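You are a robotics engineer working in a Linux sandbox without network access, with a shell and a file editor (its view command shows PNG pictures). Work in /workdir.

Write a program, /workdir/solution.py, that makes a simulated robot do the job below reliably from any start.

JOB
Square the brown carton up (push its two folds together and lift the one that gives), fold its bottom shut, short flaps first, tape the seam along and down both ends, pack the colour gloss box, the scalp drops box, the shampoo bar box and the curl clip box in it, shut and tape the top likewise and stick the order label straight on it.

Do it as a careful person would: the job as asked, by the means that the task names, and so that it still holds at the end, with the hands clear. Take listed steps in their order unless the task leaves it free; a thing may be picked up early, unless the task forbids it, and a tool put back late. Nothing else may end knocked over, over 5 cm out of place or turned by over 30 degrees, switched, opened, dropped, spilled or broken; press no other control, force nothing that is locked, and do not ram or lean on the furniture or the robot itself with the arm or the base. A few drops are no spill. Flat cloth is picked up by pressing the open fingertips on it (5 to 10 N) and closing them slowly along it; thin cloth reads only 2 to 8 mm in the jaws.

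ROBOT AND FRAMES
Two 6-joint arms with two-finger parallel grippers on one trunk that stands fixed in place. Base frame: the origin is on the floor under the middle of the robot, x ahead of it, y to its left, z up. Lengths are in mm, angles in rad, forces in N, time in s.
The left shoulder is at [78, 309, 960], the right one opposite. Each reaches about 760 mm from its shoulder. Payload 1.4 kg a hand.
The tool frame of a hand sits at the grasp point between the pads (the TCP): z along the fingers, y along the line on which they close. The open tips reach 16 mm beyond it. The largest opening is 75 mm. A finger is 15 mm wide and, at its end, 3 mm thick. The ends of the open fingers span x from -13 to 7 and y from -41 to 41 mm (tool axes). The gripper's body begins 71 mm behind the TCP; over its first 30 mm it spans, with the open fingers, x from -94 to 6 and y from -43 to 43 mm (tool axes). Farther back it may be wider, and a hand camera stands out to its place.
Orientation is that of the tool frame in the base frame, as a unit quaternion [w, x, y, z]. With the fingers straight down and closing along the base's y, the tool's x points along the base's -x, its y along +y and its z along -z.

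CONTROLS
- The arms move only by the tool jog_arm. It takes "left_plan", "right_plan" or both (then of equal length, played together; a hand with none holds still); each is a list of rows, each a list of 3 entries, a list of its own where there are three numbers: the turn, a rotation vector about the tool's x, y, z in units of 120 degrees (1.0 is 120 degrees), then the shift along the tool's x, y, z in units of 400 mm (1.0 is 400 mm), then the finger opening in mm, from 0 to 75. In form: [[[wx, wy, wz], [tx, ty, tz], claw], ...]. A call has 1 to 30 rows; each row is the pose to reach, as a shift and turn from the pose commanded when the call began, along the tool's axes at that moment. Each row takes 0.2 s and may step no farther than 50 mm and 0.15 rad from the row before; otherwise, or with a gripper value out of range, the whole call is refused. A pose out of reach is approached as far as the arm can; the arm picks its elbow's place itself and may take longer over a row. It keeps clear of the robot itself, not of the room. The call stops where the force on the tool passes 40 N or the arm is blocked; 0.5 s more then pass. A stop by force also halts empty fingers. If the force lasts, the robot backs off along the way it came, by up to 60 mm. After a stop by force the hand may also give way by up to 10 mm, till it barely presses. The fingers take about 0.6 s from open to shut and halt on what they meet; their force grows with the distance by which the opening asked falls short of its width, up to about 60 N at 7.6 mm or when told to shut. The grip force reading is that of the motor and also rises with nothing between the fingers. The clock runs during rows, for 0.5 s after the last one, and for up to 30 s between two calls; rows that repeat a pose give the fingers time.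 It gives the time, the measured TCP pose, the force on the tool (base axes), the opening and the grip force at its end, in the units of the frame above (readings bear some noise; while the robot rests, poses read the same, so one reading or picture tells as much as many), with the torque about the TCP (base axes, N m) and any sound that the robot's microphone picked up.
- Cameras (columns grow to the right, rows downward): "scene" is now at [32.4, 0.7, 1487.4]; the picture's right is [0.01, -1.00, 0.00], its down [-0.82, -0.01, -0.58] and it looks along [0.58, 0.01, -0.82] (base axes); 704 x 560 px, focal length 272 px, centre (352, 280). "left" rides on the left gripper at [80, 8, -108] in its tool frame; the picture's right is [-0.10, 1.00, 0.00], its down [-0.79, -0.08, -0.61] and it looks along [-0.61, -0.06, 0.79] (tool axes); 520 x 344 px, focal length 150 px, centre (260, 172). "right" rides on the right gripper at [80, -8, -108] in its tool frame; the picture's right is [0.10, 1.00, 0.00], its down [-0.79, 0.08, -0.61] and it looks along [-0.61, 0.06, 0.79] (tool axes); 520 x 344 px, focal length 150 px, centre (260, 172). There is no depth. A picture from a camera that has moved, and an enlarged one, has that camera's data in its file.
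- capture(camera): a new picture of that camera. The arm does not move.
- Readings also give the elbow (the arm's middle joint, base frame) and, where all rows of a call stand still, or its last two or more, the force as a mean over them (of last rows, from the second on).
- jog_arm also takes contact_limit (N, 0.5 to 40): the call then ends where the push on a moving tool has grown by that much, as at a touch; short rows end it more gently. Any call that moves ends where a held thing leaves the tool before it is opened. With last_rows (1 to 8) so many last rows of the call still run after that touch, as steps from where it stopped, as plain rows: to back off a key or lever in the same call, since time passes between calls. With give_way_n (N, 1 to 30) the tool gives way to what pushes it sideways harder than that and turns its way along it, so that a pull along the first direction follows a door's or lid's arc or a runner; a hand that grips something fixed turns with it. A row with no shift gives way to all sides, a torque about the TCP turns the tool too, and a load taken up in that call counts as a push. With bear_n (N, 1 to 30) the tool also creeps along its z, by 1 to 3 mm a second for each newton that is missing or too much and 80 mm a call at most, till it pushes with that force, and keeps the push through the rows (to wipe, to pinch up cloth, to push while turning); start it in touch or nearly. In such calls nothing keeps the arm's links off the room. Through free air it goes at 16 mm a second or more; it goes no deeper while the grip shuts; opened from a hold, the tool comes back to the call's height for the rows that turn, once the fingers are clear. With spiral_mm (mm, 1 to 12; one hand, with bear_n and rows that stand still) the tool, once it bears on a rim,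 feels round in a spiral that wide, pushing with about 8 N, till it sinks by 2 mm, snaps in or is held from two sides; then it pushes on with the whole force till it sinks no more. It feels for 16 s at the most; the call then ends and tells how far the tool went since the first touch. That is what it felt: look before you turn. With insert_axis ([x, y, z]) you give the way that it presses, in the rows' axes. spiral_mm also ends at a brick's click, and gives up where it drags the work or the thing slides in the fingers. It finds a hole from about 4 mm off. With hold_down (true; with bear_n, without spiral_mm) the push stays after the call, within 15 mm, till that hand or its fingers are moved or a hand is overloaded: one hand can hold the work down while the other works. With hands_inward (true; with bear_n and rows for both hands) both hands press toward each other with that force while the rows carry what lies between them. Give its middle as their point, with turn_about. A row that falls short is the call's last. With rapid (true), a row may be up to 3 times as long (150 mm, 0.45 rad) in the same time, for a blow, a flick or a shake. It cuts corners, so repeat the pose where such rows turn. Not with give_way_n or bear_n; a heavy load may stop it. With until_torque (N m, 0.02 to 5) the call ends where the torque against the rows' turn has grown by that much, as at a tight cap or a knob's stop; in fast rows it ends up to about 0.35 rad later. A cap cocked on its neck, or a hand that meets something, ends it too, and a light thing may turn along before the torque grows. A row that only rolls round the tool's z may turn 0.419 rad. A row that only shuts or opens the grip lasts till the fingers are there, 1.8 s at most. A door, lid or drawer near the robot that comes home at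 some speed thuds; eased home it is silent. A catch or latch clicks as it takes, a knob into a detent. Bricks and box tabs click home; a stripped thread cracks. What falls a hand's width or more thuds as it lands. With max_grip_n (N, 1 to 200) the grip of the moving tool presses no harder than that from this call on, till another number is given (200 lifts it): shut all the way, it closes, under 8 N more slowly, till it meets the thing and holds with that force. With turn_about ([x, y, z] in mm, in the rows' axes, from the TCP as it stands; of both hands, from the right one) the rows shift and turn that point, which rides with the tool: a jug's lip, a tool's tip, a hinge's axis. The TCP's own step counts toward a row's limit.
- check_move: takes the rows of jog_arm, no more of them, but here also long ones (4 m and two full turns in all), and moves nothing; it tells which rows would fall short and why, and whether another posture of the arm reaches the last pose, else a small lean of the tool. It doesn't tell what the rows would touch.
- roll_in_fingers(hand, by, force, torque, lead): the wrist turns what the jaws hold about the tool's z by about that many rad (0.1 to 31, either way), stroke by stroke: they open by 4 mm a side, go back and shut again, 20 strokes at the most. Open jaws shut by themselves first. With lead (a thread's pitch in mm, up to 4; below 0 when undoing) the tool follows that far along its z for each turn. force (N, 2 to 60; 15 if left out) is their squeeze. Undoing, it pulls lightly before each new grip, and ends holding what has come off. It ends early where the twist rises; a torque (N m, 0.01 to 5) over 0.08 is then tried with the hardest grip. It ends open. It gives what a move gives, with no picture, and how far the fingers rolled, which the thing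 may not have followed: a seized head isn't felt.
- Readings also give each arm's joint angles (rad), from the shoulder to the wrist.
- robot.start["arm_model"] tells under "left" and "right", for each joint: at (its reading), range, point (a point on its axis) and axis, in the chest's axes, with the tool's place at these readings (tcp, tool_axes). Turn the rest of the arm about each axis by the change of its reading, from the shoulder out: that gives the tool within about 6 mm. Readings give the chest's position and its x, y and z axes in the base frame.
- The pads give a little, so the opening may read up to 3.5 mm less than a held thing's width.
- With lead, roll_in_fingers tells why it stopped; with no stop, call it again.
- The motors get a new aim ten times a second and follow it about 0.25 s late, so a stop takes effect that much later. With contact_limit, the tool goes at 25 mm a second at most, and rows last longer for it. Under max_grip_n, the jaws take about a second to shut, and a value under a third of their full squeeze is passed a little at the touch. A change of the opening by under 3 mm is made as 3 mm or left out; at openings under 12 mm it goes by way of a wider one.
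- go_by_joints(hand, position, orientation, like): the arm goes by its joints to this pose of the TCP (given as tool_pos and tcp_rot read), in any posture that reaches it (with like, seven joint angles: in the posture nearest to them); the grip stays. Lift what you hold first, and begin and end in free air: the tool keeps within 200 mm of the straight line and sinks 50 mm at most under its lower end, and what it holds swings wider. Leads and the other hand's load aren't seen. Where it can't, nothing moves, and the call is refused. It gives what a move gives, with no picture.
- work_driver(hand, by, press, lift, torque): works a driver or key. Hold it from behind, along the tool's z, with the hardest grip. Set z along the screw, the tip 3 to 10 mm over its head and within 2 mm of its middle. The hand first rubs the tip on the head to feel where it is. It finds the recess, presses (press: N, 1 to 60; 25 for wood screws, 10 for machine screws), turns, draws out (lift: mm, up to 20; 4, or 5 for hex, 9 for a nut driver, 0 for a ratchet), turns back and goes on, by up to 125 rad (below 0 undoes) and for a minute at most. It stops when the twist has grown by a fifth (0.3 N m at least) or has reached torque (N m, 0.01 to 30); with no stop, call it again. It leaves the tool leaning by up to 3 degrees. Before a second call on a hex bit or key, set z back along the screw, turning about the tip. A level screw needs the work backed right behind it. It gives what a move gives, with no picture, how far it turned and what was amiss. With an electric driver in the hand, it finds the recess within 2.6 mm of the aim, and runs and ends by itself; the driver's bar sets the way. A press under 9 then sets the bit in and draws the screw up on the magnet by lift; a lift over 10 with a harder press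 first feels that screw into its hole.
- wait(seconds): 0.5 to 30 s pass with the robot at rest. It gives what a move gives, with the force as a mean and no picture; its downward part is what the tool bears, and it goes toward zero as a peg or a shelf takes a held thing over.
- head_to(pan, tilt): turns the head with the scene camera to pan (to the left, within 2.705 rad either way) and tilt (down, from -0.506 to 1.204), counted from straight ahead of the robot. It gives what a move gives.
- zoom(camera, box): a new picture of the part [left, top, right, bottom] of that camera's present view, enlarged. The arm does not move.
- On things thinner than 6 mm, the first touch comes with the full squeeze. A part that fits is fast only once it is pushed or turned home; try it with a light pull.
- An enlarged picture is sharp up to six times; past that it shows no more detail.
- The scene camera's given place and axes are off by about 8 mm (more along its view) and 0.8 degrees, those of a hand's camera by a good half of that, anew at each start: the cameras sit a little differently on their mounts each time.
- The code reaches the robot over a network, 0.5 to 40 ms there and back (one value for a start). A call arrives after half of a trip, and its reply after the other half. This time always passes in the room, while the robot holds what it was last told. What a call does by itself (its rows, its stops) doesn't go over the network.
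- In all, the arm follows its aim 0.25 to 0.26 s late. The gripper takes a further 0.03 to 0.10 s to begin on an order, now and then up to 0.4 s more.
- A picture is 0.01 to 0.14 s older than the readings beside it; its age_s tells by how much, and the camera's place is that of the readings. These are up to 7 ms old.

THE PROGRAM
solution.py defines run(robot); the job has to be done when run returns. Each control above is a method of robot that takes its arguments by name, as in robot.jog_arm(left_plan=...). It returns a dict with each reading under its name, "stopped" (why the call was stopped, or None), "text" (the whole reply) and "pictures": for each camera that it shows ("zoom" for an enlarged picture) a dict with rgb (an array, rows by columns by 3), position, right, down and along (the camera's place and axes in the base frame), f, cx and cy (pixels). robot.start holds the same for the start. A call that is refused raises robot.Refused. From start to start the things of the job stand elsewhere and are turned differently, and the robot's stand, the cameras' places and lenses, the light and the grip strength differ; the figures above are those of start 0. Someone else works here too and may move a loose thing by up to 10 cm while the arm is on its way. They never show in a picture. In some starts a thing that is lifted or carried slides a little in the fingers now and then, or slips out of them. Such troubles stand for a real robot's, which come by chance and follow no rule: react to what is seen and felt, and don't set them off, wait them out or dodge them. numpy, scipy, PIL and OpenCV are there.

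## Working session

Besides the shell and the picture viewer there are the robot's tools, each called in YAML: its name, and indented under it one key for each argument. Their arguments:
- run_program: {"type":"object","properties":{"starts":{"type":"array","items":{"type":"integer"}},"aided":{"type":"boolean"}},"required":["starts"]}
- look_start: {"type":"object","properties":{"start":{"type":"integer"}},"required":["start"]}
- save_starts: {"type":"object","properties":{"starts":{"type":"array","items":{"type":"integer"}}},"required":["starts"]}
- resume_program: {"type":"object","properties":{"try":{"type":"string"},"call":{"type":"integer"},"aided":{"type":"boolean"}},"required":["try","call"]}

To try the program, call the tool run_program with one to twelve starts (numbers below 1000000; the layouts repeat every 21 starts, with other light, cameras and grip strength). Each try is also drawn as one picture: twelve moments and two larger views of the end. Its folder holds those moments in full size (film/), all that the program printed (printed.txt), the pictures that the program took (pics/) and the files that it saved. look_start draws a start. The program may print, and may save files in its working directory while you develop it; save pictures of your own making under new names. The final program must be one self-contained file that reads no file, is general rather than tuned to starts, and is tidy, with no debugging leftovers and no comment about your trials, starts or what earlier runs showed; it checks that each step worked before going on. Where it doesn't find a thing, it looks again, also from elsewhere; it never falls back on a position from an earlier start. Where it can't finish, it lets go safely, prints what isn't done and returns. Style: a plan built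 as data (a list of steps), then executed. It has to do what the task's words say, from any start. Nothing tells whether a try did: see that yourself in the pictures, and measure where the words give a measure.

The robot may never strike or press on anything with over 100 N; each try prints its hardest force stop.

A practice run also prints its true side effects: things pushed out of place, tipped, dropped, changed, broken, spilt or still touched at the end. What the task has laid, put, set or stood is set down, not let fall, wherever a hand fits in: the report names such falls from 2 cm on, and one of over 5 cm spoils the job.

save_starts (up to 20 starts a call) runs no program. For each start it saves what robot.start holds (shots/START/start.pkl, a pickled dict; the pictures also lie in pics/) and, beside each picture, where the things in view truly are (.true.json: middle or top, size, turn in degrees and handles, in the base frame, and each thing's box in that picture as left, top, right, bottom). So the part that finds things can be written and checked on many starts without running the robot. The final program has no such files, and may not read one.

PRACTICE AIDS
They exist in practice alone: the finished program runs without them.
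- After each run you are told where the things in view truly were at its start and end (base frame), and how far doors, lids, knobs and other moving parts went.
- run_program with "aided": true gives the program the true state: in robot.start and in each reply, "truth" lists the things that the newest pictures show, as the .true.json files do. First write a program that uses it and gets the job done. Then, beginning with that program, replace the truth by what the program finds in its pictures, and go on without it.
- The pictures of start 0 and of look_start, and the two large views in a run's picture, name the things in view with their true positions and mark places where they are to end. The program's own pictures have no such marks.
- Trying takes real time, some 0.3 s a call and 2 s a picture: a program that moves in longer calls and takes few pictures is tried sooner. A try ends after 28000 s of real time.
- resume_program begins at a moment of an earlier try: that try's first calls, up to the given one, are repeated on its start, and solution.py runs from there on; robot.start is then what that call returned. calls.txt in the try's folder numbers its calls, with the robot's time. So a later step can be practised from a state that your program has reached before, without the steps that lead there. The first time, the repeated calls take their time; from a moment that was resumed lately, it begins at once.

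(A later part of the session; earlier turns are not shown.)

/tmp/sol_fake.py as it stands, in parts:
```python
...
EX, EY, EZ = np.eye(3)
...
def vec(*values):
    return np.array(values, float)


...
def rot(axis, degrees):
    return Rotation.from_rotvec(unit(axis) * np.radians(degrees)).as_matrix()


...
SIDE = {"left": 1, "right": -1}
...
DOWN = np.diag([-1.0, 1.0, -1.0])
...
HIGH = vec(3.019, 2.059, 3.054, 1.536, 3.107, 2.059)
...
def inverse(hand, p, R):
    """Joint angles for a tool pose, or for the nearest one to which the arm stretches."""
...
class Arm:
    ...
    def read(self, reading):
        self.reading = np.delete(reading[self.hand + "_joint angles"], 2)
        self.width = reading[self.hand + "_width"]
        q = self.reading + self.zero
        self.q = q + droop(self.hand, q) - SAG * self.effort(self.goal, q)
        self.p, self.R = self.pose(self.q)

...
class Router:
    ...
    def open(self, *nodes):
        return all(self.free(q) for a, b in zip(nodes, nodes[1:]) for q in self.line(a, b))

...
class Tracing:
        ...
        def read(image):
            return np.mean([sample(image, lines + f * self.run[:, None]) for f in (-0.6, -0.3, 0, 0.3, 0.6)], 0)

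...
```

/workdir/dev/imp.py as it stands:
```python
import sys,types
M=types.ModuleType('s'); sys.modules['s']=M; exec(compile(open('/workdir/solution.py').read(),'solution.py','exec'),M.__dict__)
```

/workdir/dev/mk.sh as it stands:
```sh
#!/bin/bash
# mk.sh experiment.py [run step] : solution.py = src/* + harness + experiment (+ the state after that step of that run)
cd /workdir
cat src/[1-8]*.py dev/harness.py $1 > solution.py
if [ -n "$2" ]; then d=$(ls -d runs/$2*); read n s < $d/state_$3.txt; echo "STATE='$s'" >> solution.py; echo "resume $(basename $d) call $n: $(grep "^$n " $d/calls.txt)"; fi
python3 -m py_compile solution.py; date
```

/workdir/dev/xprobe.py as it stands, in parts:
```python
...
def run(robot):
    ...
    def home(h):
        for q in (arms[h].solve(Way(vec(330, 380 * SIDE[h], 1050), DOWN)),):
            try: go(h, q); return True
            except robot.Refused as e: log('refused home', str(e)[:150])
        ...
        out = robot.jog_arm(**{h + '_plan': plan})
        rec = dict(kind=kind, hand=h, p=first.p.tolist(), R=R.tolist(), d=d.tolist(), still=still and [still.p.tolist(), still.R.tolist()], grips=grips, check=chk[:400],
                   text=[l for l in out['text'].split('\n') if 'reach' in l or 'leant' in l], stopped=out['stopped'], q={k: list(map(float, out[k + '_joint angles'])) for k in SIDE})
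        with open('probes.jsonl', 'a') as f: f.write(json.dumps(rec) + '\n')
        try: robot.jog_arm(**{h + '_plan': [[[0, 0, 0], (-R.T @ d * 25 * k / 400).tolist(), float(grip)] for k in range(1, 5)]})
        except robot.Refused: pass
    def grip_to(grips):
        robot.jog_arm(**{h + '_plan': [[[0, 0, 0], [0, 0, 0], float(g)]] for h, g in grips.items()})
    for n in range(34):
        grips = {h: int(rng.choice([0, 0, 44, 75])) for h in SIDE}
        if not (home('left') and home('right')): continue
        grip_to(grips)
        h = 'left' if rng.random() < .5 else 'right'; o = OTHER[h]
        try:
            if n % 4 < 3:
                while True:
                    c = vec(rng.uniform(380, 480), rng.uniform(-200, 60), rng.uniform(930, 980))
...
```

run_program:
  starts: [0,1,2,3,4,5,6,7,8,9,10,11]
  aided: true

```text
start 0: the program ran to its end; ended at 1 s after 34 calls; force stops 0; side effects: none; picture: runs/097_start0/film.png
truly, at the start (base frame, mm): brown carton middle [491.0, -202.0, 742.0], turned -85.0 degrees; colour gloss box middle [469.0, 212.0, 758.0], turned -174.0 degrees; brown carton inside top [450.0, -205.0, 818.0], turned -85.0 degrees; scalp drops box middle [612.0, 56.0, 758.0], turned 120.0 degrees; shampoo bar box middle [480.0, 15.0, 755.0], turned 3.0 degrees; curl clip box middle [655.0, -87.0, 752.0], turned 7.0 degrees; order label middle [744.0, 87.0, 815.0], turned -78.0 degrees; brown carton left bottom flap middle [406.0, -174.0, 748.0], turned to 0.0 degrees (shut 90.0, open 0.0); brown carton front bottom flap middle [405.0, -209.0, 742.0], turned to 0.0 degrees (shut 90.0, open 0.0); brown carton back bottom flap middle [418.0, -359.0, 751.0], turned to 0.0 degrees (shut 90.0, open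 0.0); brown carton left wall middle [488.0, -167.0, 748.0], turned to 2.0 degrees (shut 90.0, open 0.0); brown carton back wall middle [504.0, -351.0, 751.0], turned to 178.0 degrees (shut 90.0, open 0.0); brown carton left top flap middle [571.0, -160.0, 748.0], turned to 0.0 degrees (shut 90.0, open 0.0); brown carton front top flap middle [577.0, -195.0, 742.0], turned to 0.0 degrees (shut 90.0, open 0.0); brown carton back top flap middle [590.0, -344.0, 751.0], turned to 0.0 degrees (shut 90.0, open 0.0)
truly, at the end (base frame, mm): brown carton middle [491.0, -202.0, 742.0], turned -85.0 degrees; colour gloss box middle [469.0, 212.0, 758.0], turned -174.0 degrees; brown carton inside top [450.0, -205.0, 818.0], turned -85.0 degrees; scalp drops box middle [612.0, 56.0, 758.0], turned 120.0 degrees; shampoo bar box middle [480.0, 15.0, 755.0], turned 3.0 degrees; curl clip box middle [655.0, -87.0, 752.0], turned 7.0 degrees; order label middle [744.0, 87.0, 815.0], turned -78.0 degrees; brown carton left bottom flap middle [406.0, -174.0, 748.0], turned to 0.0 degrees (shut 90.0, open 0.0); brown carton front bottom flap middle [405.0, -209.0, 742.0], turned to 0.0 degrees (shut 90.0, open 0.0); brown carton back bottom flap middle [418.0, -359.0, 751.0], turned to 0.0 degrees (shut 90.0, open 0.0); brown carton left wall middle [488.0, -167.0, 748.0], turned to 2.0 degrees (shut 90.0, open 0.0); brown carton back wall middle [504.0, -351.0, 751.0], turned to 178.0 degrees (shut 90.0, open 0.0); brown carton left top flap middle [571.0, -160.0, 748.0], turned to 0.0 degrees (shut 90.0, open 0.0); brown carton front top flap middle [577.0, -195.0, 742.0], turned to 0.0 degrees (shut 90.0, open 0.0); brown carton back top flap middle [590.0, -344.0, 751.0],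 turned to 0.0 degrees (shut 90.0, open 0.0)
truly, parts that move: brown carton left bottom flap turns from 90 (shut) to 0 (open) degrees: 0 at the start, 0 to 0 on the way, 0 at the end; brown carton front bottom flap turns from 90 (shut) to 0 (open) degrees: 0 at the start, 0 to 0 on the way, 0 at the end; brown carton back bottom flap turns from 90 (shut) to 0 (open) degrees: 0 at the start, 0 to 0 on the way, 0 at the end; brown carton left wall turns from 90 (shut) to 0 (open) degrees: 2 at the start, 2 to 2 on the way, 2 at the end; brown carton back wall turns from 90 (shut) to 0 (open) degrees: 178 at the start, 178 to 178 on the way, 178 at the end; brown carton left top flap turns from 90 (shut) to 0 (open) degrees: 0 at the start, 0 to 0 on the way, 0 at the end; brown carton front top flap turns from 90 (shut) to 0 (open) degrees: 0 at the start, 0 to 0 on the way, 0 at the end; brown carton back top flap turns from 90 (shut) to 0 (open) degrees: 0 at the start, 0 to 0 on the way, 0 at the end

start 1: the program ran to its end; ended at 1 s after 34 calls; force stops 0; side effects: none; picture: runs/097_start1/film.png
truly, at the start (base frame, mm): brown carton middle [368.0, -78.0, 742.0], turned -67.0 degrees; colour gloss box middle [536.0, 215.0, 758.0], turned 168.0 degrees; brown carton inside top [329.0, -95.0, 818.0], turned -67.0 degrees; scalp drops box middle [351.0, 220.0, 758.0], turned -94.0 degrees; shampoo bar box middle [425.0, 141.0, 755.0], turned 177.0 degrees; curl clip box middle [337.0, 329.0, 752.0], turned 73.0 degrees; order label middle [635.0, 172.0, 815.0], turned -84.0 degrees; brown carton left bottom flap middle [278.0, -79.0, 748.0], turned to 0.0 degrees (shut 90.0, open 0.0); brown carton left wall middle [354.0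, -46.0, 748.0], turned to 2.0 degrees (shut 90.0, open 0.0); brown carton front bottom flap middle [289.0, -113.0, 742.0], turned to 0.0 degrees (shut 90.0, open 0.0); brown carton left top flap middle [429.0, -13.0, 748.0], turned to 0.0 degrees (shut 90.0, open 0.0); brown carton front top flap middle [447.0, -44.0, 742.0], turned to 0.0 degrees (shut 90.0, open 0.0); brown carton back bottom flap middle [348.0, -250.0, 751.0], turned to 0.0 degrees (shut 90.0, open 0.0); brown carton back wall middle [428.0, -216.0, 751.0], turned to 178.0 degrees (shut 90.0, open 0.0); brown carton back top flap middle [507.0, -181.0, 751.0], turned to 0.0 degrees (shut 90.0, open 0.0); label feeder middle [660.0, 175.0, 777.0], turned -84.0 degrees
truly, at the end (base frame, mm): brown carton middle [368.0, -78.0, 742.0], turned -67.0 degrees; colour gloss box middle [536.0, 215.0, 758.0], turned 168.0 degrees; brown carton inside top [329.0, -95.0, 818.0], turned -67.0 degrees; scalp drops box middle [351.0, 220.0, 758.0], turned -94.0 degrees; shampoo bar box middle [425.0, 141.0, 755.0], turned 177.0 degrees; curl clip box middle [337.0, 329.0, 752.0], turned 73.0 degrees; order label middle [635.0, 172.0, 815.0], turned -84.0 degrees; brown carton left bottom flap middle [278.0, -79.0, 748.0], turned to 0.0 degrees (shut 90.0, open 0.0); brown carton left wall middle [354.0, -46.0, 748.0], turned to 2.0 degrees (shut 90.0, open 0.0); brown carton front bottom flap middle [289.0, -113.0, 742.0], turned to 0.0 degrees (shut 90.0, open 0.0); brown carton left top flap middle [429.0, -13.0, 748.0], turned to 0.0 degrees (shut 90.0, open 0.0); brown carton front top flap middle [447.0, -44.0, 742.0], turned to 0.0 degrees (shut 90.0, open 0.0); brown carton back bottom flap middle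 [348.0, -250.0, 751.0], turned to 0.0 degrees (shut 90.0, open 0.0); brown carton back wall middle [428.0, -216.0, 751.0], turned to 178.0 degrees (shut 90.0, open 0.0); brown carton back top flap middle [507.0, -181.0, 751.0], turned to 0.0 degrees (shut 90.0, open 0.0); label feeder middle [660.0, 175.0, 777.0], turned -84.0 degrees
truly, parts that move: brown carton left bottom flap turns from 90 (shut) to 0 (open) degrees: 0 at the start, 0 to 0 on the way, 0 at the end; brown carton left wall turns from 90 (shut) to 0 (open) degrees: 2 at the start, 2 to 2 on the way, 2 at the end; brown carton front bottom flap turns from 90 (shut) to 0 (open) degrees: 0 at the start, 0 to 0 on the way, 0 at the end; brown carton left top flap turns from 90 (shut) to 0 (open) degrees: 0 at the start, 0 to 0 on the way, 0 at the end; brown carton front top flap turns from 90 (shut) to 0 (open) degrees: 0 at the start, 0 to 0 on the way, 0 at the end; brown carton back bottom flap turns from 90 (shut) to 0 (open) degrees: 0 at the start, 0 to 0 on the way, 0 at the end; brown carton back wall turns from 90 (shut) to 0 (open) degrees: 178 at the start, 178 to 178 on the way, 178 at the end; brown carton back top flap turns from 90 (shut) to 0 (open) degrees: 0 at the start, 0 to 0 on the way, 0 at the end

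start 2: the program ran to its end; ended at 1 s after 34 calls; force stops 0; side effects: none; picture: runs/097_start2/film.png
truly, at the start (base frame, mm): colour gloss box middle [455.0, 114.0, 758.0], turned 17.0 degrees; brown carton inside top [401.0, -78.0, 818.0], turned -108.0 degrees; scalp drops box middle [368.0, 259.0, 758.0], turned 26.0 degrees; shampoo bar box middle [314.0, 108.0, 755.0], turned -84.0 degrees; curl clip box middle [550.0, 255.0, 752.0], turned 34.0 degrees; order label middle [617.0, 116.0, 815.0], turned -85.0 degrees; brown carton front bottom flap middle [359.0, -64.0, 742.0], turned to 0.0 degrees (shut 90.0, open 0.0); brown carton left bottom flap middle [374.0, -32.0, 748.0], turned to 0.0 degrees (shut 90.0, open 0.0); brown carton back bottom flap middle [312.0, -206.0, 751.0], turned to 0.0 degrees (shut 90.0, open 0.0); brown carton left wall middle [452.0, -57.0, 748.0], turned to 2.0 degrees (shut 90.0, open 0.0); brown carton back wall middle [394.0, -233.0, 751.0], turned to 178.0 degrees (shut 90.0, open 0.0); label feeder middle [643.0, 118.0, 777.0], turned -85.0 degrees; brown carton left top flap middle [530.0, -83.0, 748.0], turned to 0.0 degrees (shut 90.0, open 0.0); brown carton front top flap middle [523.0, -118.0, 742.0], turned to 0.0 degrees (shut 90.0, open 0.0); brown carton back top flap middle [476.0, -260.0, 751.0], turned to 0.0 degrees (shut 90.0, open 0.0)
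truly, at the end (base frame, mm): colour gloss box middle [455.0, 114.0, 758.0], turned 17.0 degrees; brown carton inside top [401.0, -78.0, 818.0], turned -108.0 degrees; scalp drops box middle [368.0, 259.0, 758.0], turned 26.0 degrees; shampoo bar box middle [314.0, 108.0, 755.0], turned -84.0 degrees; curl clip box middle [550.0, 255.0, 752.0], turned 34.0 degrees; order label middle [617.0, 116.0, 815.0], turned -85.0 degrees; brown carton front bottom flap middle [359.0, -64.0, 742.0], turned to 0.0 degrees (shut 90.0, open 0.0); brown carton left bottom flap middle [374.0, -32.0, 748.0], turned to 0.0 degrees (shut 90.0, open 0.0); brown carton back bottom flap middle [312.0, -206.0, 751.0], turned to 0.0 degrees (shut 90.0, open 0.0); brown carton left wall middle [452.0, -57.0, 748.0], turned to 2.0 degrees (shut 90.0, open 0.0); brown carton back wall middle [394.0, -233.0, 751.0], turned to 178.0 degrees (shut 90.0, open 0.0); label feeder middle [643.0, 118.0, 777.0], turned -85.0 degrees; brown carton left top flap middle [530.0, -83.0, 748.0], turned to 0.0 degrees (shut 90.0, open 0.0); brown carton front top flap middle [523.0, -118.0, 742.0], turned to 0.0 degrees (shut 90.0, open 0.0); brown carton back top flap middle [476.0, -260.0, 751.0], turned to 0.0 degrees (shut 90.0, open 0.0)
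truly, parts that move: brown carton front bottom flap turns from 90 (shut) to 0 (open) degrees: 0 at the start, 0 to 0 on the way, 0 at the end; brown carton left bottom flap turns from 90 (shut) to 0 (open) degrees: 0 at the start, 0 to 0 on the way, 0 at the end; brown carton back bottom flap turns from 90 (shut) to 0 (open) degrees: 0 at the start, 0 to 0 on the way, 0 at the end; brown carton left wall turns from 90 (shut) to 0 (open) degrees: 2 at the start, 2 to 2 on the way, 2 at the end; brown carton back wall turns from 90 (shut) to 0 (open) degrees: 178 at the start, 178 to 178 on the way, 178 at the end; brown carton left top flap turns from 90 (shut) to 0 (open) degrees: 0 at the start, 0 to 0 on the way, 0 at the end; brown carton front top flap turns from 90 (shut) to 0 (open) degrees: 0 at the start, 0 to 0 on the way, 0 at the end; brown carton back top flap turns from 90 (shut) to 0 (open) degrees: 0 at the start, 0 to 0 on the way, 0 at the end

start 3: the program ran to its end; ended at 1 s after 34 calls; force stops 0; side effects: none; picture: runs/097_start3/film.png
truly, at the start (base frame, mm): brown carton middle [495.0, -185.0, 742.0], turned -103.0 degrees; colour gloss box middle [488.0, 277.0, 758.0], turned 65.0 degrees; brown carton inside top [454.0, -175.0, 818.0], turned -103.0 degrees; scalp drops box middle [476.0, 134.0, 758.0], turned -114.0 degrees; shampoo bar box middle [467.0, 16.0, 755.0], turned -26.0 degrees; curl clip box middle [562.0, 51.0, 752.0], turned 84.0 degrees; order label middle [680.0, 132.0, 815.0], turned -98.0 degrees; brown carton front bottom flap middle [411.0, -165.0, 742.0], turned to 0.0 degrees (shut 90.0, open 0.0); brown carton back bottom flap middle [377.0, -311.0, 751.0], turned to 0.0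 degrees (shut 90.0, open 0.0); brown carton left bottom flap middle [422.0, -132.0, 748.0], turned to 0.0 degrees (shut 90.0, open 0.0); brown carton back wall middle [461.0, -331.0, 751.0], turned to 178.0 degrees (shut 90.0, open 0.0); brown carton left wall middle [503.0, -151.0, 748.0], turned to 2.0 degrees (shut 90.0, open 0.0); brown carton front top flap middle [579.0, -205.0, 742.0], turned to 0.0 degrees (shut 90.0, open 0.0); brown carton left top flap middle [583.0, -169.0, 748.0], turned to 0.0 degrees (shut 90.0, open 0.0); brown carton back top flap middle [545.0, -351.0, 751.0], turned to 0.0 degrees (shut 90.0, open 0.0)
truly, at the end (base frame, mm): brown carton middle [495.0, -185.0, 742.0], turned -103.0 degrees; colour gloss box middle [488.0, 277.0, 758.0], turned 65.0 degrees; brown carton inside top [454.0, -175.0, 818.0], turned -103.0 degrees; scalp drops box middle [476.0, 134.0, 758.0], turned -114.0 degrees; shampoo bar box middle [467.0, 16.0, 755.0], turned -26.0 degrees; curl clip box middle [562.0, 51.0, 752.0], turned 84.0 degrees; order label middle [680.0, 132.0, 815.0], turned -98.0 degrees; brown carton front bottom flap middle [411.0, -165.0, 742.0], turned to 0.0 degrees (shut 90.0, open 0.0); brown carton back bottom flap middle [377.0, -311.0, 751.0], turned to 0.0 degrees (shut 90.0, open 0.0); brown carton left bottom flap middle [422.0, -132.0, 748.0], turned to 0.0 degrees (shut 90.0, open 0.0); brown carton back wall middle [461.0, -331.0, 751.0], turned to 178.0 degrees (shut 90.0, open 0.0); brown carton left wall middle [503.0, -151.0, 748.0], turned to 2.0 degrees (shut 90.0, open 0.0); brown carton front top flap middle [579.0, -205.0, 742.0], turned to 0.0 degrees (shut 90.0, open 0.0); brown carton left top flap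 middle [583.0, -169.0, 748.0], turned to 0.0 degrees (shut 90.0, open 0.0); brown carton back top flap middle [545.0, -351.0, 751.0], turned to 0.0 degrees (shut 90.0, open 0.0)
truly, parts that move: brown carton front bottom flap turns from 90 (shut) to 0 (open) degrees: 0 at the start, 0 to 0 on the way, 0 at the end; brown carton back bottom flap turns from 90 (shut) to 0 (open) degrees: 0 at the start, 0 to 0 on the way, 0 at the end; brown carton left bottom flap turns from 90 (shut) to 0 (open) degrees: 0 at the start, 0 to 0 on the way, 0 at the end; brown carton back wall turns from 90 (shut) to 0 (open) degrees: 178 at the start, 178 to 178 on the way, 178 at the end; brown carton left wall turns from 90 (shut) to 0 (open) degrees: 2 at the start, 2 to 2 on the way, 2 at the end; brown carton front top flap turns from 90 (shut) to 0 (open) degrees: 0 at the start, 0 to 0 on the way, 0 at the end; brown carton left top flap turns from 90 (shut) to 0 (open) degrees: 0 at the start, 0 to 0 on the way, 0 at the end; brown carton back top flap turns from 90 (shut) to 0 (open) degrees: 0 at the start, 0 to 0 on the way, 0 at the end

start 4: the program ran to its end; ended at 1 s after 34 calls; force stops 0; side effects: none; picture: runs/097_start4/film.png
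truly, at the start (base frame, mm): brown carton middle [405.0, -169.0, 742.0], turned -85.0 degrees; colour gloss box middle [386.0, 136.0, 758.0], turned -1.0 degrees; brown carton inside top [363.0, -173.0, 818.0], turned -85.0 degrees; scalp drops box middle [468.0, 182.0, 758.0], turned -17.0 degrees; shampoo bar box middle [321.0, 13.0, 755.0], turned 166.0 degrees; curl clip box middle [482.0, 10.0, 752.0], turned -38.0 degrees; order label middle [587.0, 136.0, 815.0], turned -80.0 degrees; brown carton left bottom flap middle [319.0, -141.0, 748.0], turned to 0.0 degrees (shut 90.0, open 0.0); brown carton front bottom flap middle [319.0, -177.0, 742.0], turned to 0.0 degrees (shut 90.0, open 0.0); brown carton left wall middle [402.0, -134.0, 748.0], turned to 2.0 degrees (shut 90.0, open 0.0); brown carton left top flap middle [484.0, -127.0, 748.0], turned to 0.0 degrees (shut 90.0, open 0.0); brown carton back bottom flap middle [332.0, -326.0, 751.0], turned to 0.0 degrees (shut 90.0, open 0.0); brown carton front top flap middle [491.0, -161.0, 742.0], turned to 0.0 degrees (shut 90.0, open 0.0); brown carton back wall middle [418.0, -318.0, 751.0], turned to 178.0 degrees (shut 90.0, open 0.0); brown carton back top flap middle [504.0, -311.0, 751.0], turned to 0.0 degrees (shut 90.0, open 0.0); label feeder middle [613.0, 141.0, 777.0], turned -80.0 degrees
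truly, at the end (base frame, mm): brown carton middle [405.0, -169.0, 742.0], turned -85.0 degrees; colour gloss box middle [386.0, 136.0, 758.0], turned -1.0 degrees; brown carton inside top [363.0, -173.0, 818.0], turned -85.0 degrees; scalp drops box middle [468.0, 182.0, 758.0], turned -17.0 degrees; shampoo bar box middle [321.0, 13.0, 755.0], turned 166.0 degrees; curl clip box middle [482.0, 10.0, 752.0], turned -38.0 degrees; order label middle [587.0, 136.0, 815.0], turned -80.0 degrees; brown carton left bottom flap middle [319.0, -141.0, 748.0], turned to 0.0 degrees (shut 90.0, open 0.0); brown carton front bottom flap middle [319.0, -177.0, 742.0], turned to 0.0 degrees (shut 90.0, open 0.0); brown carton left wall middle [402.0, -134.0, 748.0], turned to 2.0 degrees (shut 90.0, open 0.0); brown carton left top flap middle [484.0, -127.0, 748.0], turned to 0.0 degrees (shut 90.0, open 0.0); brown carton back bottom flap middle [332.0, -326.0, 751.0], turned to 0.0 degrees (shut 90.0, open 0.0); brown carton front top flap middle [491.0, -161.0, 742.0], turned to 0.0 degrees (shut 90.0, open 0.0); brown carton back wall middle [418.0, -318.0, 751.0], turned to 178.0 degrees (shut 90.0, open 0.0); brown carton back top flap middle [504.0, -311.0, 751.0], turned to 0.0 degrees (shut 90.0, open 0.0); label feeder middle [613.0, 141.0, 777.0], turned -80.0 degrees
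truly, parts that move: brown carton left bottom flap turns from 90 (shut) to 0 (open) degrees: 0 at the start, 0 to 0 on the way, 0 at the end; brown carton front bottom flap turns from 90 (shut) to 0 (open) degrees: 0 at the start, 0 to 0 on the way, 0 at the end; brown carton left wall turns from 90 (shut) to 0 (open) degrees: 2 at the start, 2 to 2 on the way, 2 at the end; brown carton left top flap turns from 90 (shut) to 0 (open) degrees: 0 at the start, 0 to 0 on the way, 0 at the end; brown carton back bottom flap turns from 90 (shut) to 0 (open) degrees: 0 at the start, 0 to 0 on the way, 0 at the end; brown carton front top flap turns from 90 (shut) to 0 (open) degrees: 0 at the start, 0 to 0 on the way, 0 at the end; brown carton back wall turns from 90 (shut) to 0 (open) degrees: 178 at the start, 178 to 178 on the way, 178 at the end; brown carton back top flap turns from 90 (shut) to 0 (open) degrees: 0 at the start, 0 to 0 on the way, 0 at the end

start 5: the program ran to its end; ended at 1 s after 34 calls; force stops 0; side effects: none; picture: runs/097_start5/film.png
truly, at the start (base frame, mm): colour gloss box middle [418.0, 140.0, 758.0], turned 25.0 degrees; brown carton inside top [498.0, -195.0, 818.0], turned -90.0 degrees; scalp drops box middle [589.0, 105.0, 758.0], turned -161.0 degrees; shampoo bar box middle [448.0, 21.0, 755.0], turned 2.0 degrees; curl clip box middle [545.0, -49.0, 752.0], turned -74.0 degrees; order label middle [690.0, 30.0, 815.0], turned -90.0 degrees; brown carton left bottom flap middle [458.0, -160.0, 748.0], turned to 0.0 degrees (shut 90.0, open 0.0); brown carton front bottom flap middle [454.0, -195.0, 742.0], turned to 0.0 degrees (shut 90.0, open 0.0); brown carton back bottom flap middle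 [454.0, -345.0, 751.0], turned to 0.0 degrees (shut 90.0, open 0.0); brown carton left wall middle [540.0, -160.0, 748.0], turned to 2.0 degrees (shut 90.0, open 0.0); brown carton back wall middle [540.0, -345.0, 751.0], turned to 178.0 degrees (shut 90.0, open 0.0); brown carton left top flap middle [622.0, -160.0, 748.0], turned to 0.0 degrees (shut 90.0, open 0.0)
truly, at the end (base frame, mm): colour gloss box middle [418.0, 140.0, 758.0], turned 25.0 degrees; brown carton inside top [498.0, -195.0, 818.0], turned -90.0 degrees; scalp drops box middle [589.0, 105.0, 758.0], turned -161.0 degrees; shampoo bar box middle [448.0, 21.0, 755.0], turned 2.0 degrees; curl clip box middle [545.0, -49.0, 752.0], turned -74.0 degrees; order label middle [690.0, 30.0, 815.0], turned -90.0 degrees; brown carton left bottom flap middle [458.0, -160.0, 748.0], turned to 0.0 degrees (shut 90.0, open 0.0); brown carton front bottom flap middle [454.0, -195.0, 742.0], turned to 0.0 degrees (shut 90.0, open 0.0); brown carton back bottom flap middle [454.0, -345.0, 751.0], turned to 0.0 degrees (shut 90.0, open 0.0); brown carton left wall middle [540.0, -160.0, 748.0], turned to 2.0 degrees (shut 90.0, open 0.0); brown carton back wall middle [540.0, -345.0, 751.0], turned to 178.0 degrees (shut 90.0, open 0.0); brown carton left top flap middle [622.0, -160.0, 748.0], turned to 0.0 degrees (shut 90.0, open 0.0)
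truly, parts that move: brown carton left bottom flap turns from 90 (shut) to 0 (open) degrees: 0 at the start, 0 to 0 on the way, 0 at the end; brown carton front bottom flap turns from 90 (shut) to 0 (open) degrees: 0 at the start, 0 to 0 on the way, 0 at the end; brown carton back bottom flap turns from 90 (shut) to 0 (open) degrees: 0 at the start, 0 to 0 on the way, 0 at the end; brown carton left wall turns from 90 (shut) to 0 (open) degrees: 2 at the start, 2 to 2 on the way, 2 at the end; brown carton back wall turns from 90 (shut) to 0 (open) degrees: 178 at the start, 178 to 178 on the way, 178 at the end; brown carton left top flap turns from 90 (shut) to 0 (open) degrees: 0 at the start, 0 to 0 on the way, 0 at the end

start 6: the program ran to its end; ended at 0 s after 34 calls; force stops 0; side effects: none; picture: runs/097_start6/film.png
truly, at the start (base frame, mm): brown carton middle [493.0, -239.0, 742.0], turned -95.0 degrees; colour gloss box middle [466.0, 107.0, 758.0], turned 167.0 degrees; brown carton inside top [451.0, -236.0, 818.0], turned -95.0 degrees; scalp drops box middle [386.0, 150.0, 758.0], turned -171.0 degrees; shampoo bar box middle [567.0, 94.0, 755.0], turned 136.0 degrees; curl clip box middle [550.0, -59.0, 752.0], turned -37.0 degrees; order label middle [712.0, 76.0, 815.0], turned -123.0 degrees; brown carton left bottom flap middle [414.0, -198.0, 748.0], turned to 0.0 degrees (shut 90.0, open 0.0); brown carton front bottom flap middle [407.0, -233.0, 742.0], turned to 0.0 degrees (shut 90.0, open 0.0); brown carton left wall middle [496.0, -204.0, 748.0], turned to 2.0 degrees (shut 90.0, open 0.0); brown carton back bottom flap middle [395.0, -382.0, 751.0], turned to 0.0 degrees (shut 90.0, open 0.0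); brown carton back wall middle [481.0, -389.0, 751.0], turned to 178.0 degrees (shut 90.0, open 0.0); brown carton left top flap middle [578.0, -211.0, 748.0], turned to 0.0 degrees (shut 90.0, open 0.0); brown carton back top flap middle [567.0, -396.0, 751.0], turned to 0.0 degrees (shut 90.0, open 0.0)
truly, at the end (base frame, mm): brown carton middle [493.0, -239.0, 742.0], turned -95.0 degrees; colour gloss box middle [466.0, 107.0, 758.0], turned 167.0 degrees; brown carton inside top [451.0, -236.0, 818.0], turned -95.0 degrees; scalp drops box middle [386.0, 150.0, 758.0], turned -171.0 degrees; shampoo bar box middle [567.0, 94.0, 755.0], turned 136.0 degrees; curl clip box middle [550.0, -59.0, 752.0], turned -37.0 degrees; order label middle [712.0, 76.0, 815.0], turned -123.0 degrees; brown carton left bottom flap middle [414.0, -198.0, 748.0], turned to 0.0 degrees (shut 90.0, open 0.0); brown carton front bottom flap middle [407.0, -233.0, 742.0], turned to 0.0 degrees (shut 90.0, open 0.0); brown carton left wall middle [496.0, -204.0, 748.0], turned to 2.0 degrees (shut 90.0, open 0.0); brown carton back bottom flap middle [395.0, -382.0, 751.0], turned to 0.0 degrees (shut 90.0, open 0.0); brown carton back wall middle [481.0, -389.0, 751.0], turned to 178.0 degrees (shut 90.0, open 0.0); brown carton left top flap middle [578.0, -211.0, 748.0], turned to 0.0 degrees (shut 90.0, open 0.0); brown carton back top flap middle [567.0, -396.0, 751.0], turned to 0.0 degrees (shut 90.0, open 0.0)
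truly, parts that move: brown carton left bottom flap turns from 90 (shut) to 0 (open) degrees: 0 at the start, 0 to 0 on the way, 0 at the end; brown carton front bottom flap turns from 90 (shut) to 0 (open) degrees: 0 at the start, 0 to 0 on the way, 0 at the end; brown carton left wall turns from 90 (shut) to 0 (open) degrees: 2 at the start, 2 to 2 on the way, 2 at the end; brown carton back bottom flap turns from 90 (shut) to 0 (open) degrees: 0 at the start, 0 to 0 on the way, 0 at the end; brown carton back wall turns from 90 (shut) to 0 (open) degrees: 178 at the start, 178 to 178 on the way, 178 at the end; brown carton left top flap turns from 90 (shut) to 0 (open) degrees: 0 at the start, 0 to 0 on the way, 0 at the end; brown carton back top flap turns from 90 (shut) to 0 (open) degrees: 0 at the start, 0 to 0 on the way, 0 at the end

start 7: the program ran to its end; ended at 1 s after 34 calls; force stops 0; side effects: none; picture: runs/097_start7/film.png
truly, at the start (base frame, mm): brown carton middle [364.0, -80.0, 742.0], turned -71.0 degrees; colour gloss box middle [395.0, 281.0, 758.0], turned -11.0 degrees; brown carton inside top [324.0, -93.0, 818.0], turned -71.0 degrees; scalp drops box middle [313.0, 119.0, 758.0], turned -169.0 degrees; shampoo bar box middle [514.0, 159.0, 755.0], turned 76.0 degrees; curl clip box middle [416.0, 136.0, 752.0], turned 53.0 degrees; order label middle [622.0, 126.0, 815.0], turned -110.0 degrees; brown carton left bottom flap middle [275.0, -73.0, 748.0], turned to 0.0 degrees (shut 90.0, open 0.0); brown carton front bottom flap middle [283.0, -108.0, 742.0], turned to 0.0 degrees (shut 90.0, open 0.0); brown carton left wall middle [353.0, -46.0, 748.0], turned to 2.0 degrees (shut 90.0,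 open 0.0); brown carton left top flap middle [431.0, -20.0, 748.0], turned to 0.0 degrees (shut 90.0, open 0.0); brown carton back bottom flap middle [331.0, -249.0, 751.0], turned to 0.0 degrees (shut 90.0, open 0.0); brown carton front top flap middle [446.0, -52.0, 742.0], turned to 0.0 degrees (shut 90.0, open 0.0); brown carton back wall middle [413.0, -221.0, 751.0], turned to 178.0 degrees (shut 90.0, open 0.0); brown carton back top flap middle [494.0, -194.0, 751.0], turned to 0.0 degrees (shut 90.0, open 0.0); label feeder middle [646.0, 118.0, 777.0], turned -110.0 degrees
truly, at the end (base frame, mm): brown carton middle [364.0, -80.0, 742.0], turned -71.0 degrees; colour gloss box middle [395.0, 281.0, 758.0], turned -11.0 degrees; brown carton inside top [324.0, -93.0, 818.0], turned -71.0 degrees; scalp drops box middle [313.0, 119.0, 758.0], turned -169.0 degrees; shampoo bar box middle [514.0, 159.0, 755.0], turned 76.0 degrees; curl clip box middle [416.0, 136.0, 752.0], turned 53.0 degrees; order label middle [622.0, 126.0, 815.0], turned -110.0 degrees; brown carton left bottom flap middle [275.0, -73.0, 748.0], turned to 0.0 degrees (shut 90.0, open 0.0); brown carton front bottom flap middle [283.0, -108.0, 742.0], turned to 0.0 degrees (shut 90.0, open 0.0); brown carton left wall middle [353.0, -46.0, 748.0], turned to 2.0 degrees (shut 90.0, open 0.0); brown carton left top flap middle [431.0, -20.0, 748.0], turned to 0.0 degrees (shut 90.0, open 0.0); brown carton back bottom flap middle [331.0, -249.0, 751.0], turned to 0.0 degrees (shut 90.0, open 0.0); brown carton front top flap middle [446.0, -52.0, 742.0], turned to 0.0 degrees (shut 90.0, open 0.0); brown carton back wall middle [413.0, -221.0, 751.0], turned to 178.0 degrees (shut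 90.0, open 0.0); brown carton back top flap middle [494.0, -194.0, 751.0], turned to 0.0 degrees (shut 90.0, open 0.0); label feeder middle [646.0, 118.0, 777.0], turned -110.0 degrees
truly, parts that move: brown carton left bottom flap turns from 90 (shut) to 0 (open) degrees: 0 at the start, 0 to 0 on the way, 0 at the end; brown carton front bottom flap turns from 90 (shut) to 0 (open) degrees: 0 at the start, 0 to 0 on the way, 0 at the end; brown carton left wall turns from 90 (shut) to 0 (open) degrees: 2 at the start, 2 to 2 on the way, 2 at the end; brown carton left top flap turns from 90 (shut) to 0 (open) degrees: 0 at the start, 0 to 0 on the way, 0 at the end; brown carton back bottom flap turns from 90 (shut) to 0 (open) degrees: 0 at the start, 0 to 0 on the way, 0 at the end; brown carton front top flap turns from 90 (shut) to 0 (open) degrees: 0 at the start, 0 to 0 on the way, 0 at the end; brown carton back wall turns from 90 (shut) to 0 (open) degrees: 178 at the start, 178 to 178 on the way, 178 at the end; brown carton back top flap turns from 90 (shut) to 0 (open) degrees: 0 at the start, 0 to 0 on the way, 0 at the end

start 8: the program ran to its end; ended at 1 s after 34 calls; force stops 0; side effects: none; picture: runs/097_start8/film.png
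truly, at the start (base frame, mm): colour gloss box middle [548.0, 307.0, 758.0], turned -98.0 degrees; brown carton inside top [457.0, -70.0, 818.0], turned -94.0 degrees; scalp drops box middle [446.0, 135.0, 758.0], turned -71.0 degrees; shampoo bar box middle [627.0, 165.0, 755.0], turned 176.0 degrees; curl clip box middle [608.0, 66.0, 752.0], turned 165.0 degrees; order label middle [714.0, 124.0, 815.0], turned -100.0 degrees; brown carton left bottom flap middle [419.0, -33.0, 748.0], turned to 0.0 degrees (shut 90.0, open 0.0); brown carton front bottom flap middle [413.0, -68.0, 742.0], turned to 0.0 degrees (shut 90.0, open 0.0); brown carton back bottom flap middle [404.0, -217.0, 751.0], turned to 0.0 degrees (shut 90.0, open 0.0); brown carton left wall middle [501.0, -38.0, 748.0], turned to 2.0 degrees (shut 90.0, open 0.0); brown carton back wall middle [490.0, -222.0, 751.0], turned to 178.0 degrees (shut 90.0, open 0.0); brown carton left top flap middle [583.0, -43.0, 748.0], turned to 0.0 degrees (shut 90.0, open 0.0); brown carton back top flap middle [576.0, -228.0, 751.0], turned to 0.0 degrees (shut 90.0, open 0.0); label feeder middle [739.0, 120.0, 777.0], turned -100.0 degrees
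truly, at the end (base frame, mm): colour gloss box middle [548.0, 307.0, 758.0], turned -98.0 degrees; brown carton inside top [457.0, -70.0, 818.0], turned -94.0 degrees; scalp drops box middle [446.0, 135.0, 758.0], turned -71.0 degrees; shampoo bar box middle [627.0, 165.0, 755.0], turned 176.0 degrees; curl clip box middle [608.0, 66.0, 752.0], turned 165.0 degrees; order label middle [714.0, 124.0, 815.0], turned -100.0 degrees; brown carton left bottom flap middle [419.0, -33.0, 748.0], turned to 0.0 degrees (shut 90.0, open 0.0); brown carton front bottom flap middle [413.0, -68.0, 742.0], turned to 0.0 degrees (shut 90.0, open 0.0); brown carton back bottom flap middle [404.0, -217.0, 751.0], turned to 0.0 degrees (shut 90.0, open 0.0); brown carton left wall middle [501.0, -38.0, 748.0], turned to 2.0 degrees (shut 90.0, open 0.0); brown carton back wall middle [490.0, -222.0, 751.0], turned to 178.0 degrees (shut 90.0, open 0.0); brown carton left top flap middle [583.0, -43.0, 748.0], turned to 0.0 degrees (shut 90.0, open 0.0); brown carton back top flap middle [576.0, -228.0, 751.0], turned to 0.0 degrees (shut 90.0, open 0.0); label feeder middle [739.0, 120.0, 777.0], turned -100.0 degrees
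truly, parts that move: brown carton left bottom flap turns from 90 (shut) to 0 (open) degrees: 0 at the start, 0 to 0 on the way, 0 at the end; brown carton front bottom flap turns from 90 (shut) to 0 (open) degrees: 0 at the start, 0 to 0 on the way, 0 at the end; brown carton back bottom flap turns from 90 (shut) to 0 (open) degrees: 0 at the start, 0 to 0 on the way, 0 at the end; brown carton left wall turns from 90 (shut) to 0 (open) degrees: 2 at the start, 2 to 2 on the way, 2 at the end; brown carton back wall turns from 90 (shut) to 0 (open) degrees: 178 at the start, 178 to 178 on the way, 178 at the end; brown carton left top flap turns from 90 (shut) to 0 (open) degrees: 0 at the start, 0 to 0 on the way, 0 at the end; brown carton back top flap turns from 90 (shut) to 0 (open) degrees: 0 at the start, 0 to 0 on the way, 0 at the end

start 9: the program ran to its end; ended at 1 s after 34 calls; force stops 0; side effects: none; picture: runs/097_start9/film.png
truly, at the start (base frame, mm): colour gloss box middle [542.0, 198.0, 758.0], turned 113.0 degrees; brown carton inside top [498.0, -145.0, 818.0], turned -90.0 degrees; scalp drops box middle [455.0, 95.0, 758.0], turned -90.0 degrees; shampoo bar box middle [383.0, 22.0, 755.0], turned -166.0 degrees; curl clip box middle [595.0, 79.0, 752.0], turned -109.0 degrees; order label middle [690.0, 80.0, 815.0], turned -90.0 degrees; brown carton front bottom flap middle [454.0, -145.0, 742.0], turned to 0.0 degrees (shut 90.0, open 0.0); brown carton left bottom flap middle [458.0, -110.0, 748.0], turned to 0.0 degrees (shut 90.0, open 0.0); brown carton back bottom flap middle [454.0, -295.0, 751.0], turned to 0.0 degrees (shut 90.0, open 0.0); brown carton left wall middle [540.0, -110.0,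 748.0], turned to 2.0 degrees (shut 90.0, open 0.0); brown carton back wall middle [540.0, -295.0, 751.0], turned to 178.0 degrees (shut 90.0, open 0.0); brown carton left top flap middle [622.0, -110.0, 748.0], turned to 0.0 degrees (shut 90.0, open 0.0); brown carton front top flap middle [626.0, -145.0, 742.0], turned to 0.0 degrees (shut 90.0, open 0.0); brown carton back top flap middle [626.0, -295.0, 751.0], turned to 0.0 degrees (shut 90.0, open 0.0); label feeder middle [716.0, 80.0, 777.0], turned -90.0 degrees
truly, at the end (base frame, mm): colour gloss box middle [542.0, 198.0, 758.0], turned 113.0 degrees; brown carton inside top [498.0, -145.0, 818.0], turned -90.0 degrees; scalp drops box middle [455.0, 95.0, 758.0], turned -90.0 degrees; shampoo bar box middle [383.0, 22.0, 755.0], turned -166.0 degrees; curl clip box middle [595.0, 79.0, 752.0], turned -109.0 degrees; order label middle [690.0, 80.0, 815.0], turned -90.0 degrees; brown carton front bottom flap middle [454.0, -145.0, 742.0], turned to 0.0 degrees (shut 90.0, open 0.0); brown carton left bottom flap middle [458.0, -110.0, 748.0], turned to 0.0 degrees (shut 90.0, open 0.0); brown carton back bottom flap middle [454.0, -295.0, 751.0], turned to 0.0 degrees (shut 90.0, open 0.0); brown carton left wall middle [540.0, -110.0, 748.0], turned to 2.0 degrees (shut 90.0, open 0.0); brown carton back wall middle [540.0, -295.0, 751.0], turned to 178.0 degrees (shut 90.0, open 0.0); brown carton left top flap middle [622.0, -110.0, 748.0], turned to 0.0 degrees (shut 90.0, open 0.0); brown carton front top flap middle [626.0, -145.0, 742.0], turned to 0.0 degrees (shut 90.0, open 0.0); brown carton back top flap middle [626.0, -295.0, 751.0], turned to 0.0 degrees (shut 90.0, open 0.0); label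 feeder middle [716.0, 80.0, 777.0], turned -90.0 degrees
truly, parts that move: brown carton front bottom flap turns from 90 (shut) to 0 (open) degrees: 0 at the start, 0 to 0 on the way, 0 at the end; brown carton left bottom flap turns from 90 (shut) to 0 (open) degrees: 0 at the start, 0 to 0 on the way, 0 at the end; brown carton back bottom flap turns from 90 (shut) to 0 (open) degrees: 0 at the start, 0 to 0 on the way, 0 at the end; brown carton left wall turns from 90 (shut) to 0 (open) degrees: 2 at the start, 2 to 2 on the way, 2 at the end; brown carton back wall turns from 90 (shut) to 0 (open) degrees: 178 at the start, 178 to 178 on the way, 178 at the end; brown carton left top flap turns from 90 (shut) to 0 (open) degrees: 0 at the start, 0 to 0 on the way, 0 at the end; brown carton front top flap turns from 90 (shut) to 0 (open) degrees: 0 at the start, 0 to 0 on the way, 0 at the end; brown carton back top flap turns from 90 (shut) to 0 (open) degrees: 0 at the start, 0 to 0 on the way, 0 at the end

start 10: the program ran to its end; ended at 0 s after 34 calls; force stops 0; side effects: none; picture: runs/097_start10/film.png
truly, at the start (base frame, mm): brown carton middle [463.0, -290.0, 742.0], turned -99.0 degrees; colour gloss box middle [404.0, 154.0, 758.0], turned 67.0 degrees; brown carton inside top [421.0, -283.0, 818.0], turned -99.0 degrees; scalp drops box middle [380.0, 30.0, 758.0], turned -87.0 degrees; shampoo bar box middle [424.0, -55.0, 755.0], turned -167.0 degrees; curl clip box middle [517.0, 58.0, 752.0], turned -87.0 degrees; order label middle [606.0, -13.0, 815.0], turned -84.0 degrees; brown carton left bottom flap middle [387.0, -242.0, 748.0], turned to 0.0 degrees (shut 90.0, open 0.0); brown carton front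 bottom flap middle [378.0, -276.0, 742.0], turned to 0.0 degrees (shut 90.0, open 0.0); brown carton left wall middle [469.0, -255.0, 748.0], turned to 2.0 degrees (shut 90.0, open 0.0); brown carton back bottom flap middle [354.0, -424.0, 751.0], turned to 0.0 degrees (shut 90.0, open 0.0); brown carton back wall middle [439.0, -438.0, 751.0], turned to 178.0 degrees (shut 90.0, open 0.0); brown carton left top flap middle [550.0, -268.0, 748.0], turned to 0.0 degrees (shut 90.0, open 0.0); brown carton front top flap middle [548.0, -304.0, 742.0], turned to 0.0 degrees (shut 90.0, open 0.0); brown carton back top flap middle [524.0, -452.0, 751.0], turned to 0.0 degrees (shut 90.0, open 0.0)
truly, at the end (base frame, mm): brown carton middle [463.0, -290.0, 742.0], turned -99.0 degrees; colour gloss box middle [404.0, 154.0, 758.0], turned 67.0 degrees; brown carton inside top [421.0, -283.0, 818.0], turned -99.0 degrees; scalp drops box middle [380.0, 30.0, 758.0], turned -87.0 degrees; shampoo bar box middle [424.0, -55.0, 755.0], turned -167.0 degrees; curl clip box middle [517.0, 58.0, 752.0], turned -87.0 degrees; order label middle [606.0, -13.0, 815.0], turned -84.0 degrees; brown carton left bottom flap middle [387.0, -242.0, 748.0], turned to 0.0 degrees (shut 90.0, open 0.0); brown carton front bottom flap middle [378.0, -276.0, 742.0], turned to 0.0 degrees (shut 90.0, open 0.0); brown carton left wall middle [469.0, -255.0, 748.0], turned to 2.0 degrees (shut 90.0, open 0.0); brown carton back bottom flap middle [354.0, -424.0, 751.0], turned to 0.0 degrees (shut 90.0, open 0.0); brown carton back wall middle [439.0, -438.0, 751.0], turned to 178.0 degrees (shut 90.0, open 0.0); brown carton left top flap middle [550.0, -268.0, 748.0], turned to 0.0 degrees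 (shut 90.0, open 0.0); brown carton front top flap middle [548.0, -304.0, 742.0], turned to 0.0 degrees (shut 90.0, open 0.0); brown carton back top flap middle [524.0, -452.0, 751.0], turned to 0.0 degrees (shut 90.0, open 0.0)
truly, parts that move: brown carton left bottom flap turns from 90 (shut) to 0 (open) degrees: 0 at the start, 0 to 0 on the way, 0 at the end; brown carton front bottom flap turns from 90 (shut) to 0 (open) degrees: 0 at the start, 0 to 0 on the way, 0 at the end; brown carton left wall turns from 90 (shut) to 0 (open) degrees: 2 at the start, 2 to 2 on the way, 2 at the end; brown carton back bottom flap turns from 90 (shut) to 0 (open) degrees: 0 at the start, 0 to 0 on the way, 0 at the end; brown carton back wall turns from 90 (shut) to 0 (open) degrees: 178 at the start, 178 to 178 on the way, 178 at the end; brown carton left top flap turns from 90 (shut) to 0 (open) degrees: 0 at the start, 0 to 0 on the way, 0 at the end; brown carton front top flap turns from 90 (shut) to 0 (open) degrees: 0 at the start, 0 to 0 on the way, 0 at the end; brown carton back top flap turns from 90 (shut) to 0 (open) degrees: 0 at the start, 0 to 0 on the way, 0 at the end

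start 11: the program ran to its end; ended at 1 s after 34 calls; force stops 0; side effects: none; picture: runs/097_start11/film.png
truly, at the start (base frame, mm): colour gloss box middle [488.0, 174.0, 758.0], turned -136.0 degrees; brown carton inside top [398.0, -195.0, 818.0], turned -90.0 degrees; scalp drops box middle [355.0, 45.0, 758.0], turned -90.0 degrees; shampoo bar box middle [340.0, -27.0, 755.0], turned -90.0 degrees; curl clip box middle [450.0, -51.0, 752.0], turned 83.0 degrees; order label middle [590.0, 30.0, 815.0], turned -90.0 degrees; brown carton front bottom flap middle [354.0, -195.0, 742.0], turned to 0.0 degrees (shut 90.0, open 0.0); brown carton left bottom flap middle [358.0, -160.0, 748.0], turned to 0.0 degrees (shut 90.0, open 0.0); brown carton back bottom flap middle [354.0, -345.0, 751.0], turned to 0.0 degrees (shut 90.0, open 0.0); brown carton left wall middle [440.0, -160.0, 748.0], turned to 2.0 degrees (shut 90.0, open 0.0); brown carton back wall middle [440.0, -345.0, 751.0], turned to 178.0 degrees (shut 90.0, open 0.0); brown carton left top flap middle [522.0, -160.0, 748.0], turned to 0.0 degrees (shut 90.0, open 0.0); brown carton front top flap middle [526.0, -195.0, 742.0], turned to 0.0 degrees (shut 90.0, open 0.0); brown carton back top flap middle [526.0, -345.0, 751.0], turned to 0.0 degrees (shut 90.0, open 0.0); label feeder middle [616.0, 30.0, 777.0], turned -90.0 degrees; red tape gun middle [464.0, -586.0, 769.0], turned 10.0 degrees
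truly, at the end (base frame, mm): colour gloss box middle [488.0, 174.0, 758.0], turned -136.0 degrees; brown carton inside top [398.0, -195.0, 818.0], turned -90.0 degrees; scalp drops box middle [355.0, 45.0, 758.0], turned -90.0 degrees; shampoo bar box middle [340.0, -27.0, 755.0], turned -90.0 degrees; curl clip box middle [450.0, -51.0, 752.0], turned 83.0 degrees; order label middle [590.0, 30.0, 815.0], turned -90.0 degrees; brown carton front bottom flap middle [354.0, -195.0, 742.0], turned to 0.0 degrees (shut 90.0, open 0.0); brown carton left bottom flap middle [358.0, -160.0, 748.0], turned to 0.0 degrees (shut 90.0, open 0.0); brown carton back bottom flap middle [354.0, -345.0, 751.0], turned to 0.0 degrees (shut 90.0, open 0.0); brown carton left wall middle [440.0, -160.0, 748.0], turned to 2.0 degrees (shut 90.0, open 0.0); brown carton back wall middle [440.0, -345.0, 751.0], turned to 178.0 degrees (shut 90.0, open 0.0); brown carton left top flap middle [522.0, -160.0, 748.0], turned to 0.0 degrees (shut 90.0, open 0.0); brown carton front top flap middle [526.0, -195.0, 742.0], turned to 0.0 degrees (shut 90.0, open 0.0); brown carton back top flap middle [526.0, -345.0, 751.0], turned to 0.0 degrees (shut 90.0, open 0.0); label feeder middle [616.0, 30.0, 777.0], turned -90.0 degrees; red tape gun middle [464.0, -586.0, 769.0], turned 10.0 degrees
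truly, parts that move: brown carton front bottom flap turns from 90 (shut) to 0 (open) degrees: 0 at the start, 0 to 0 on the way, 0 at the end; brown carton left bottom flap turns from 90 (shut) to 0 (open) degrees: 0 at the start, 0 to 0 on the way, 0 at the end; brown carton back bottom flap turns from 90 (shut) to 0 (open) degrees: 0 at the start, 0 to 0 on the way, 0 at the end; brown carton left wall turns from 90 (shut) to 0 (open) degrees: 2 at the start, 2 to 2 on the way, 2 at the end; brown carton back wall turns from 90 (shut) to 0 (open) degrees: 178 at the start, 178 to 178 on the way, 178 at the end; brown carton left top flap turns from 90 (shut) to 0 (open) degrees: 0 at the start, 0 to 0 on the way, 0 at the end; brown carton front top flap turns from 90 (shut) to 0 (open) degrees: 0 at the start, 0 to 0 on the way, 0 at the end; brown carton back top flap turns from 90 (shut) to 0 (open) degrees: 0 at the start, 0 to 0 on the way, 0 at the end
```

```bash
cd /workdir; head -2 runs/097_start0/out.txt; python3 - <<'EOF'
exec(open('/workdir/dev/imp.py').read())
from s import *
for h in SIDE: print(inverse(h,vec(330,380*SIDE[h],1050),DOWN).round(2), HIGH)
EOF
```

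```text
refused home it found no way there; nothing moved
refused home it found no way there; nothing moved
[-0.2  0.2  1.3  1.6  1.6 -0.2] [3.  2.1 3.1 1.5 3.1 2.1]
[-0.2  0.2  1.3  1.6  1.6 -0.2] [3.  2.1 3.1 1.5 3.1 2.1]
```

```bash
cd /workdir; sed -i 's/Way(vec(330, 380 \* SIDE\[h\], 1050), DOWN)/Way(vec(420, 380 * SIDE[h], 1020), rot(EY, -25) @ DOWN)/; s/for n in range(34)/for n in range(COUNT)/' dev/xprobe.py; sed -i '1i COUNT = 6' dev/xprobe.py; dev/mk.sh dev/xprobe.py; python3 - <<'EOF'
exec(open('/workdir/dev/imp.py').read())
from s import *
for h in SIDE: print(inverse(h,vec(420,380*SIDE[h],1020),rot(EY,-25)@DOWN).round(2).tolist(), (rot(EY,-25)@DOWN)[:,2])
EOF
```

```text
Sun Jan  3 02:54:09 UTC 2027
[-0.24, 0.15, 1.52, 1.05, 1.47, -0.22] [ 0.4  0.  -0.9]
[-0.24, 0.15, 1.52, 1.05, 1.47, -0.22] [ 0.4  0.  -0.9]
```

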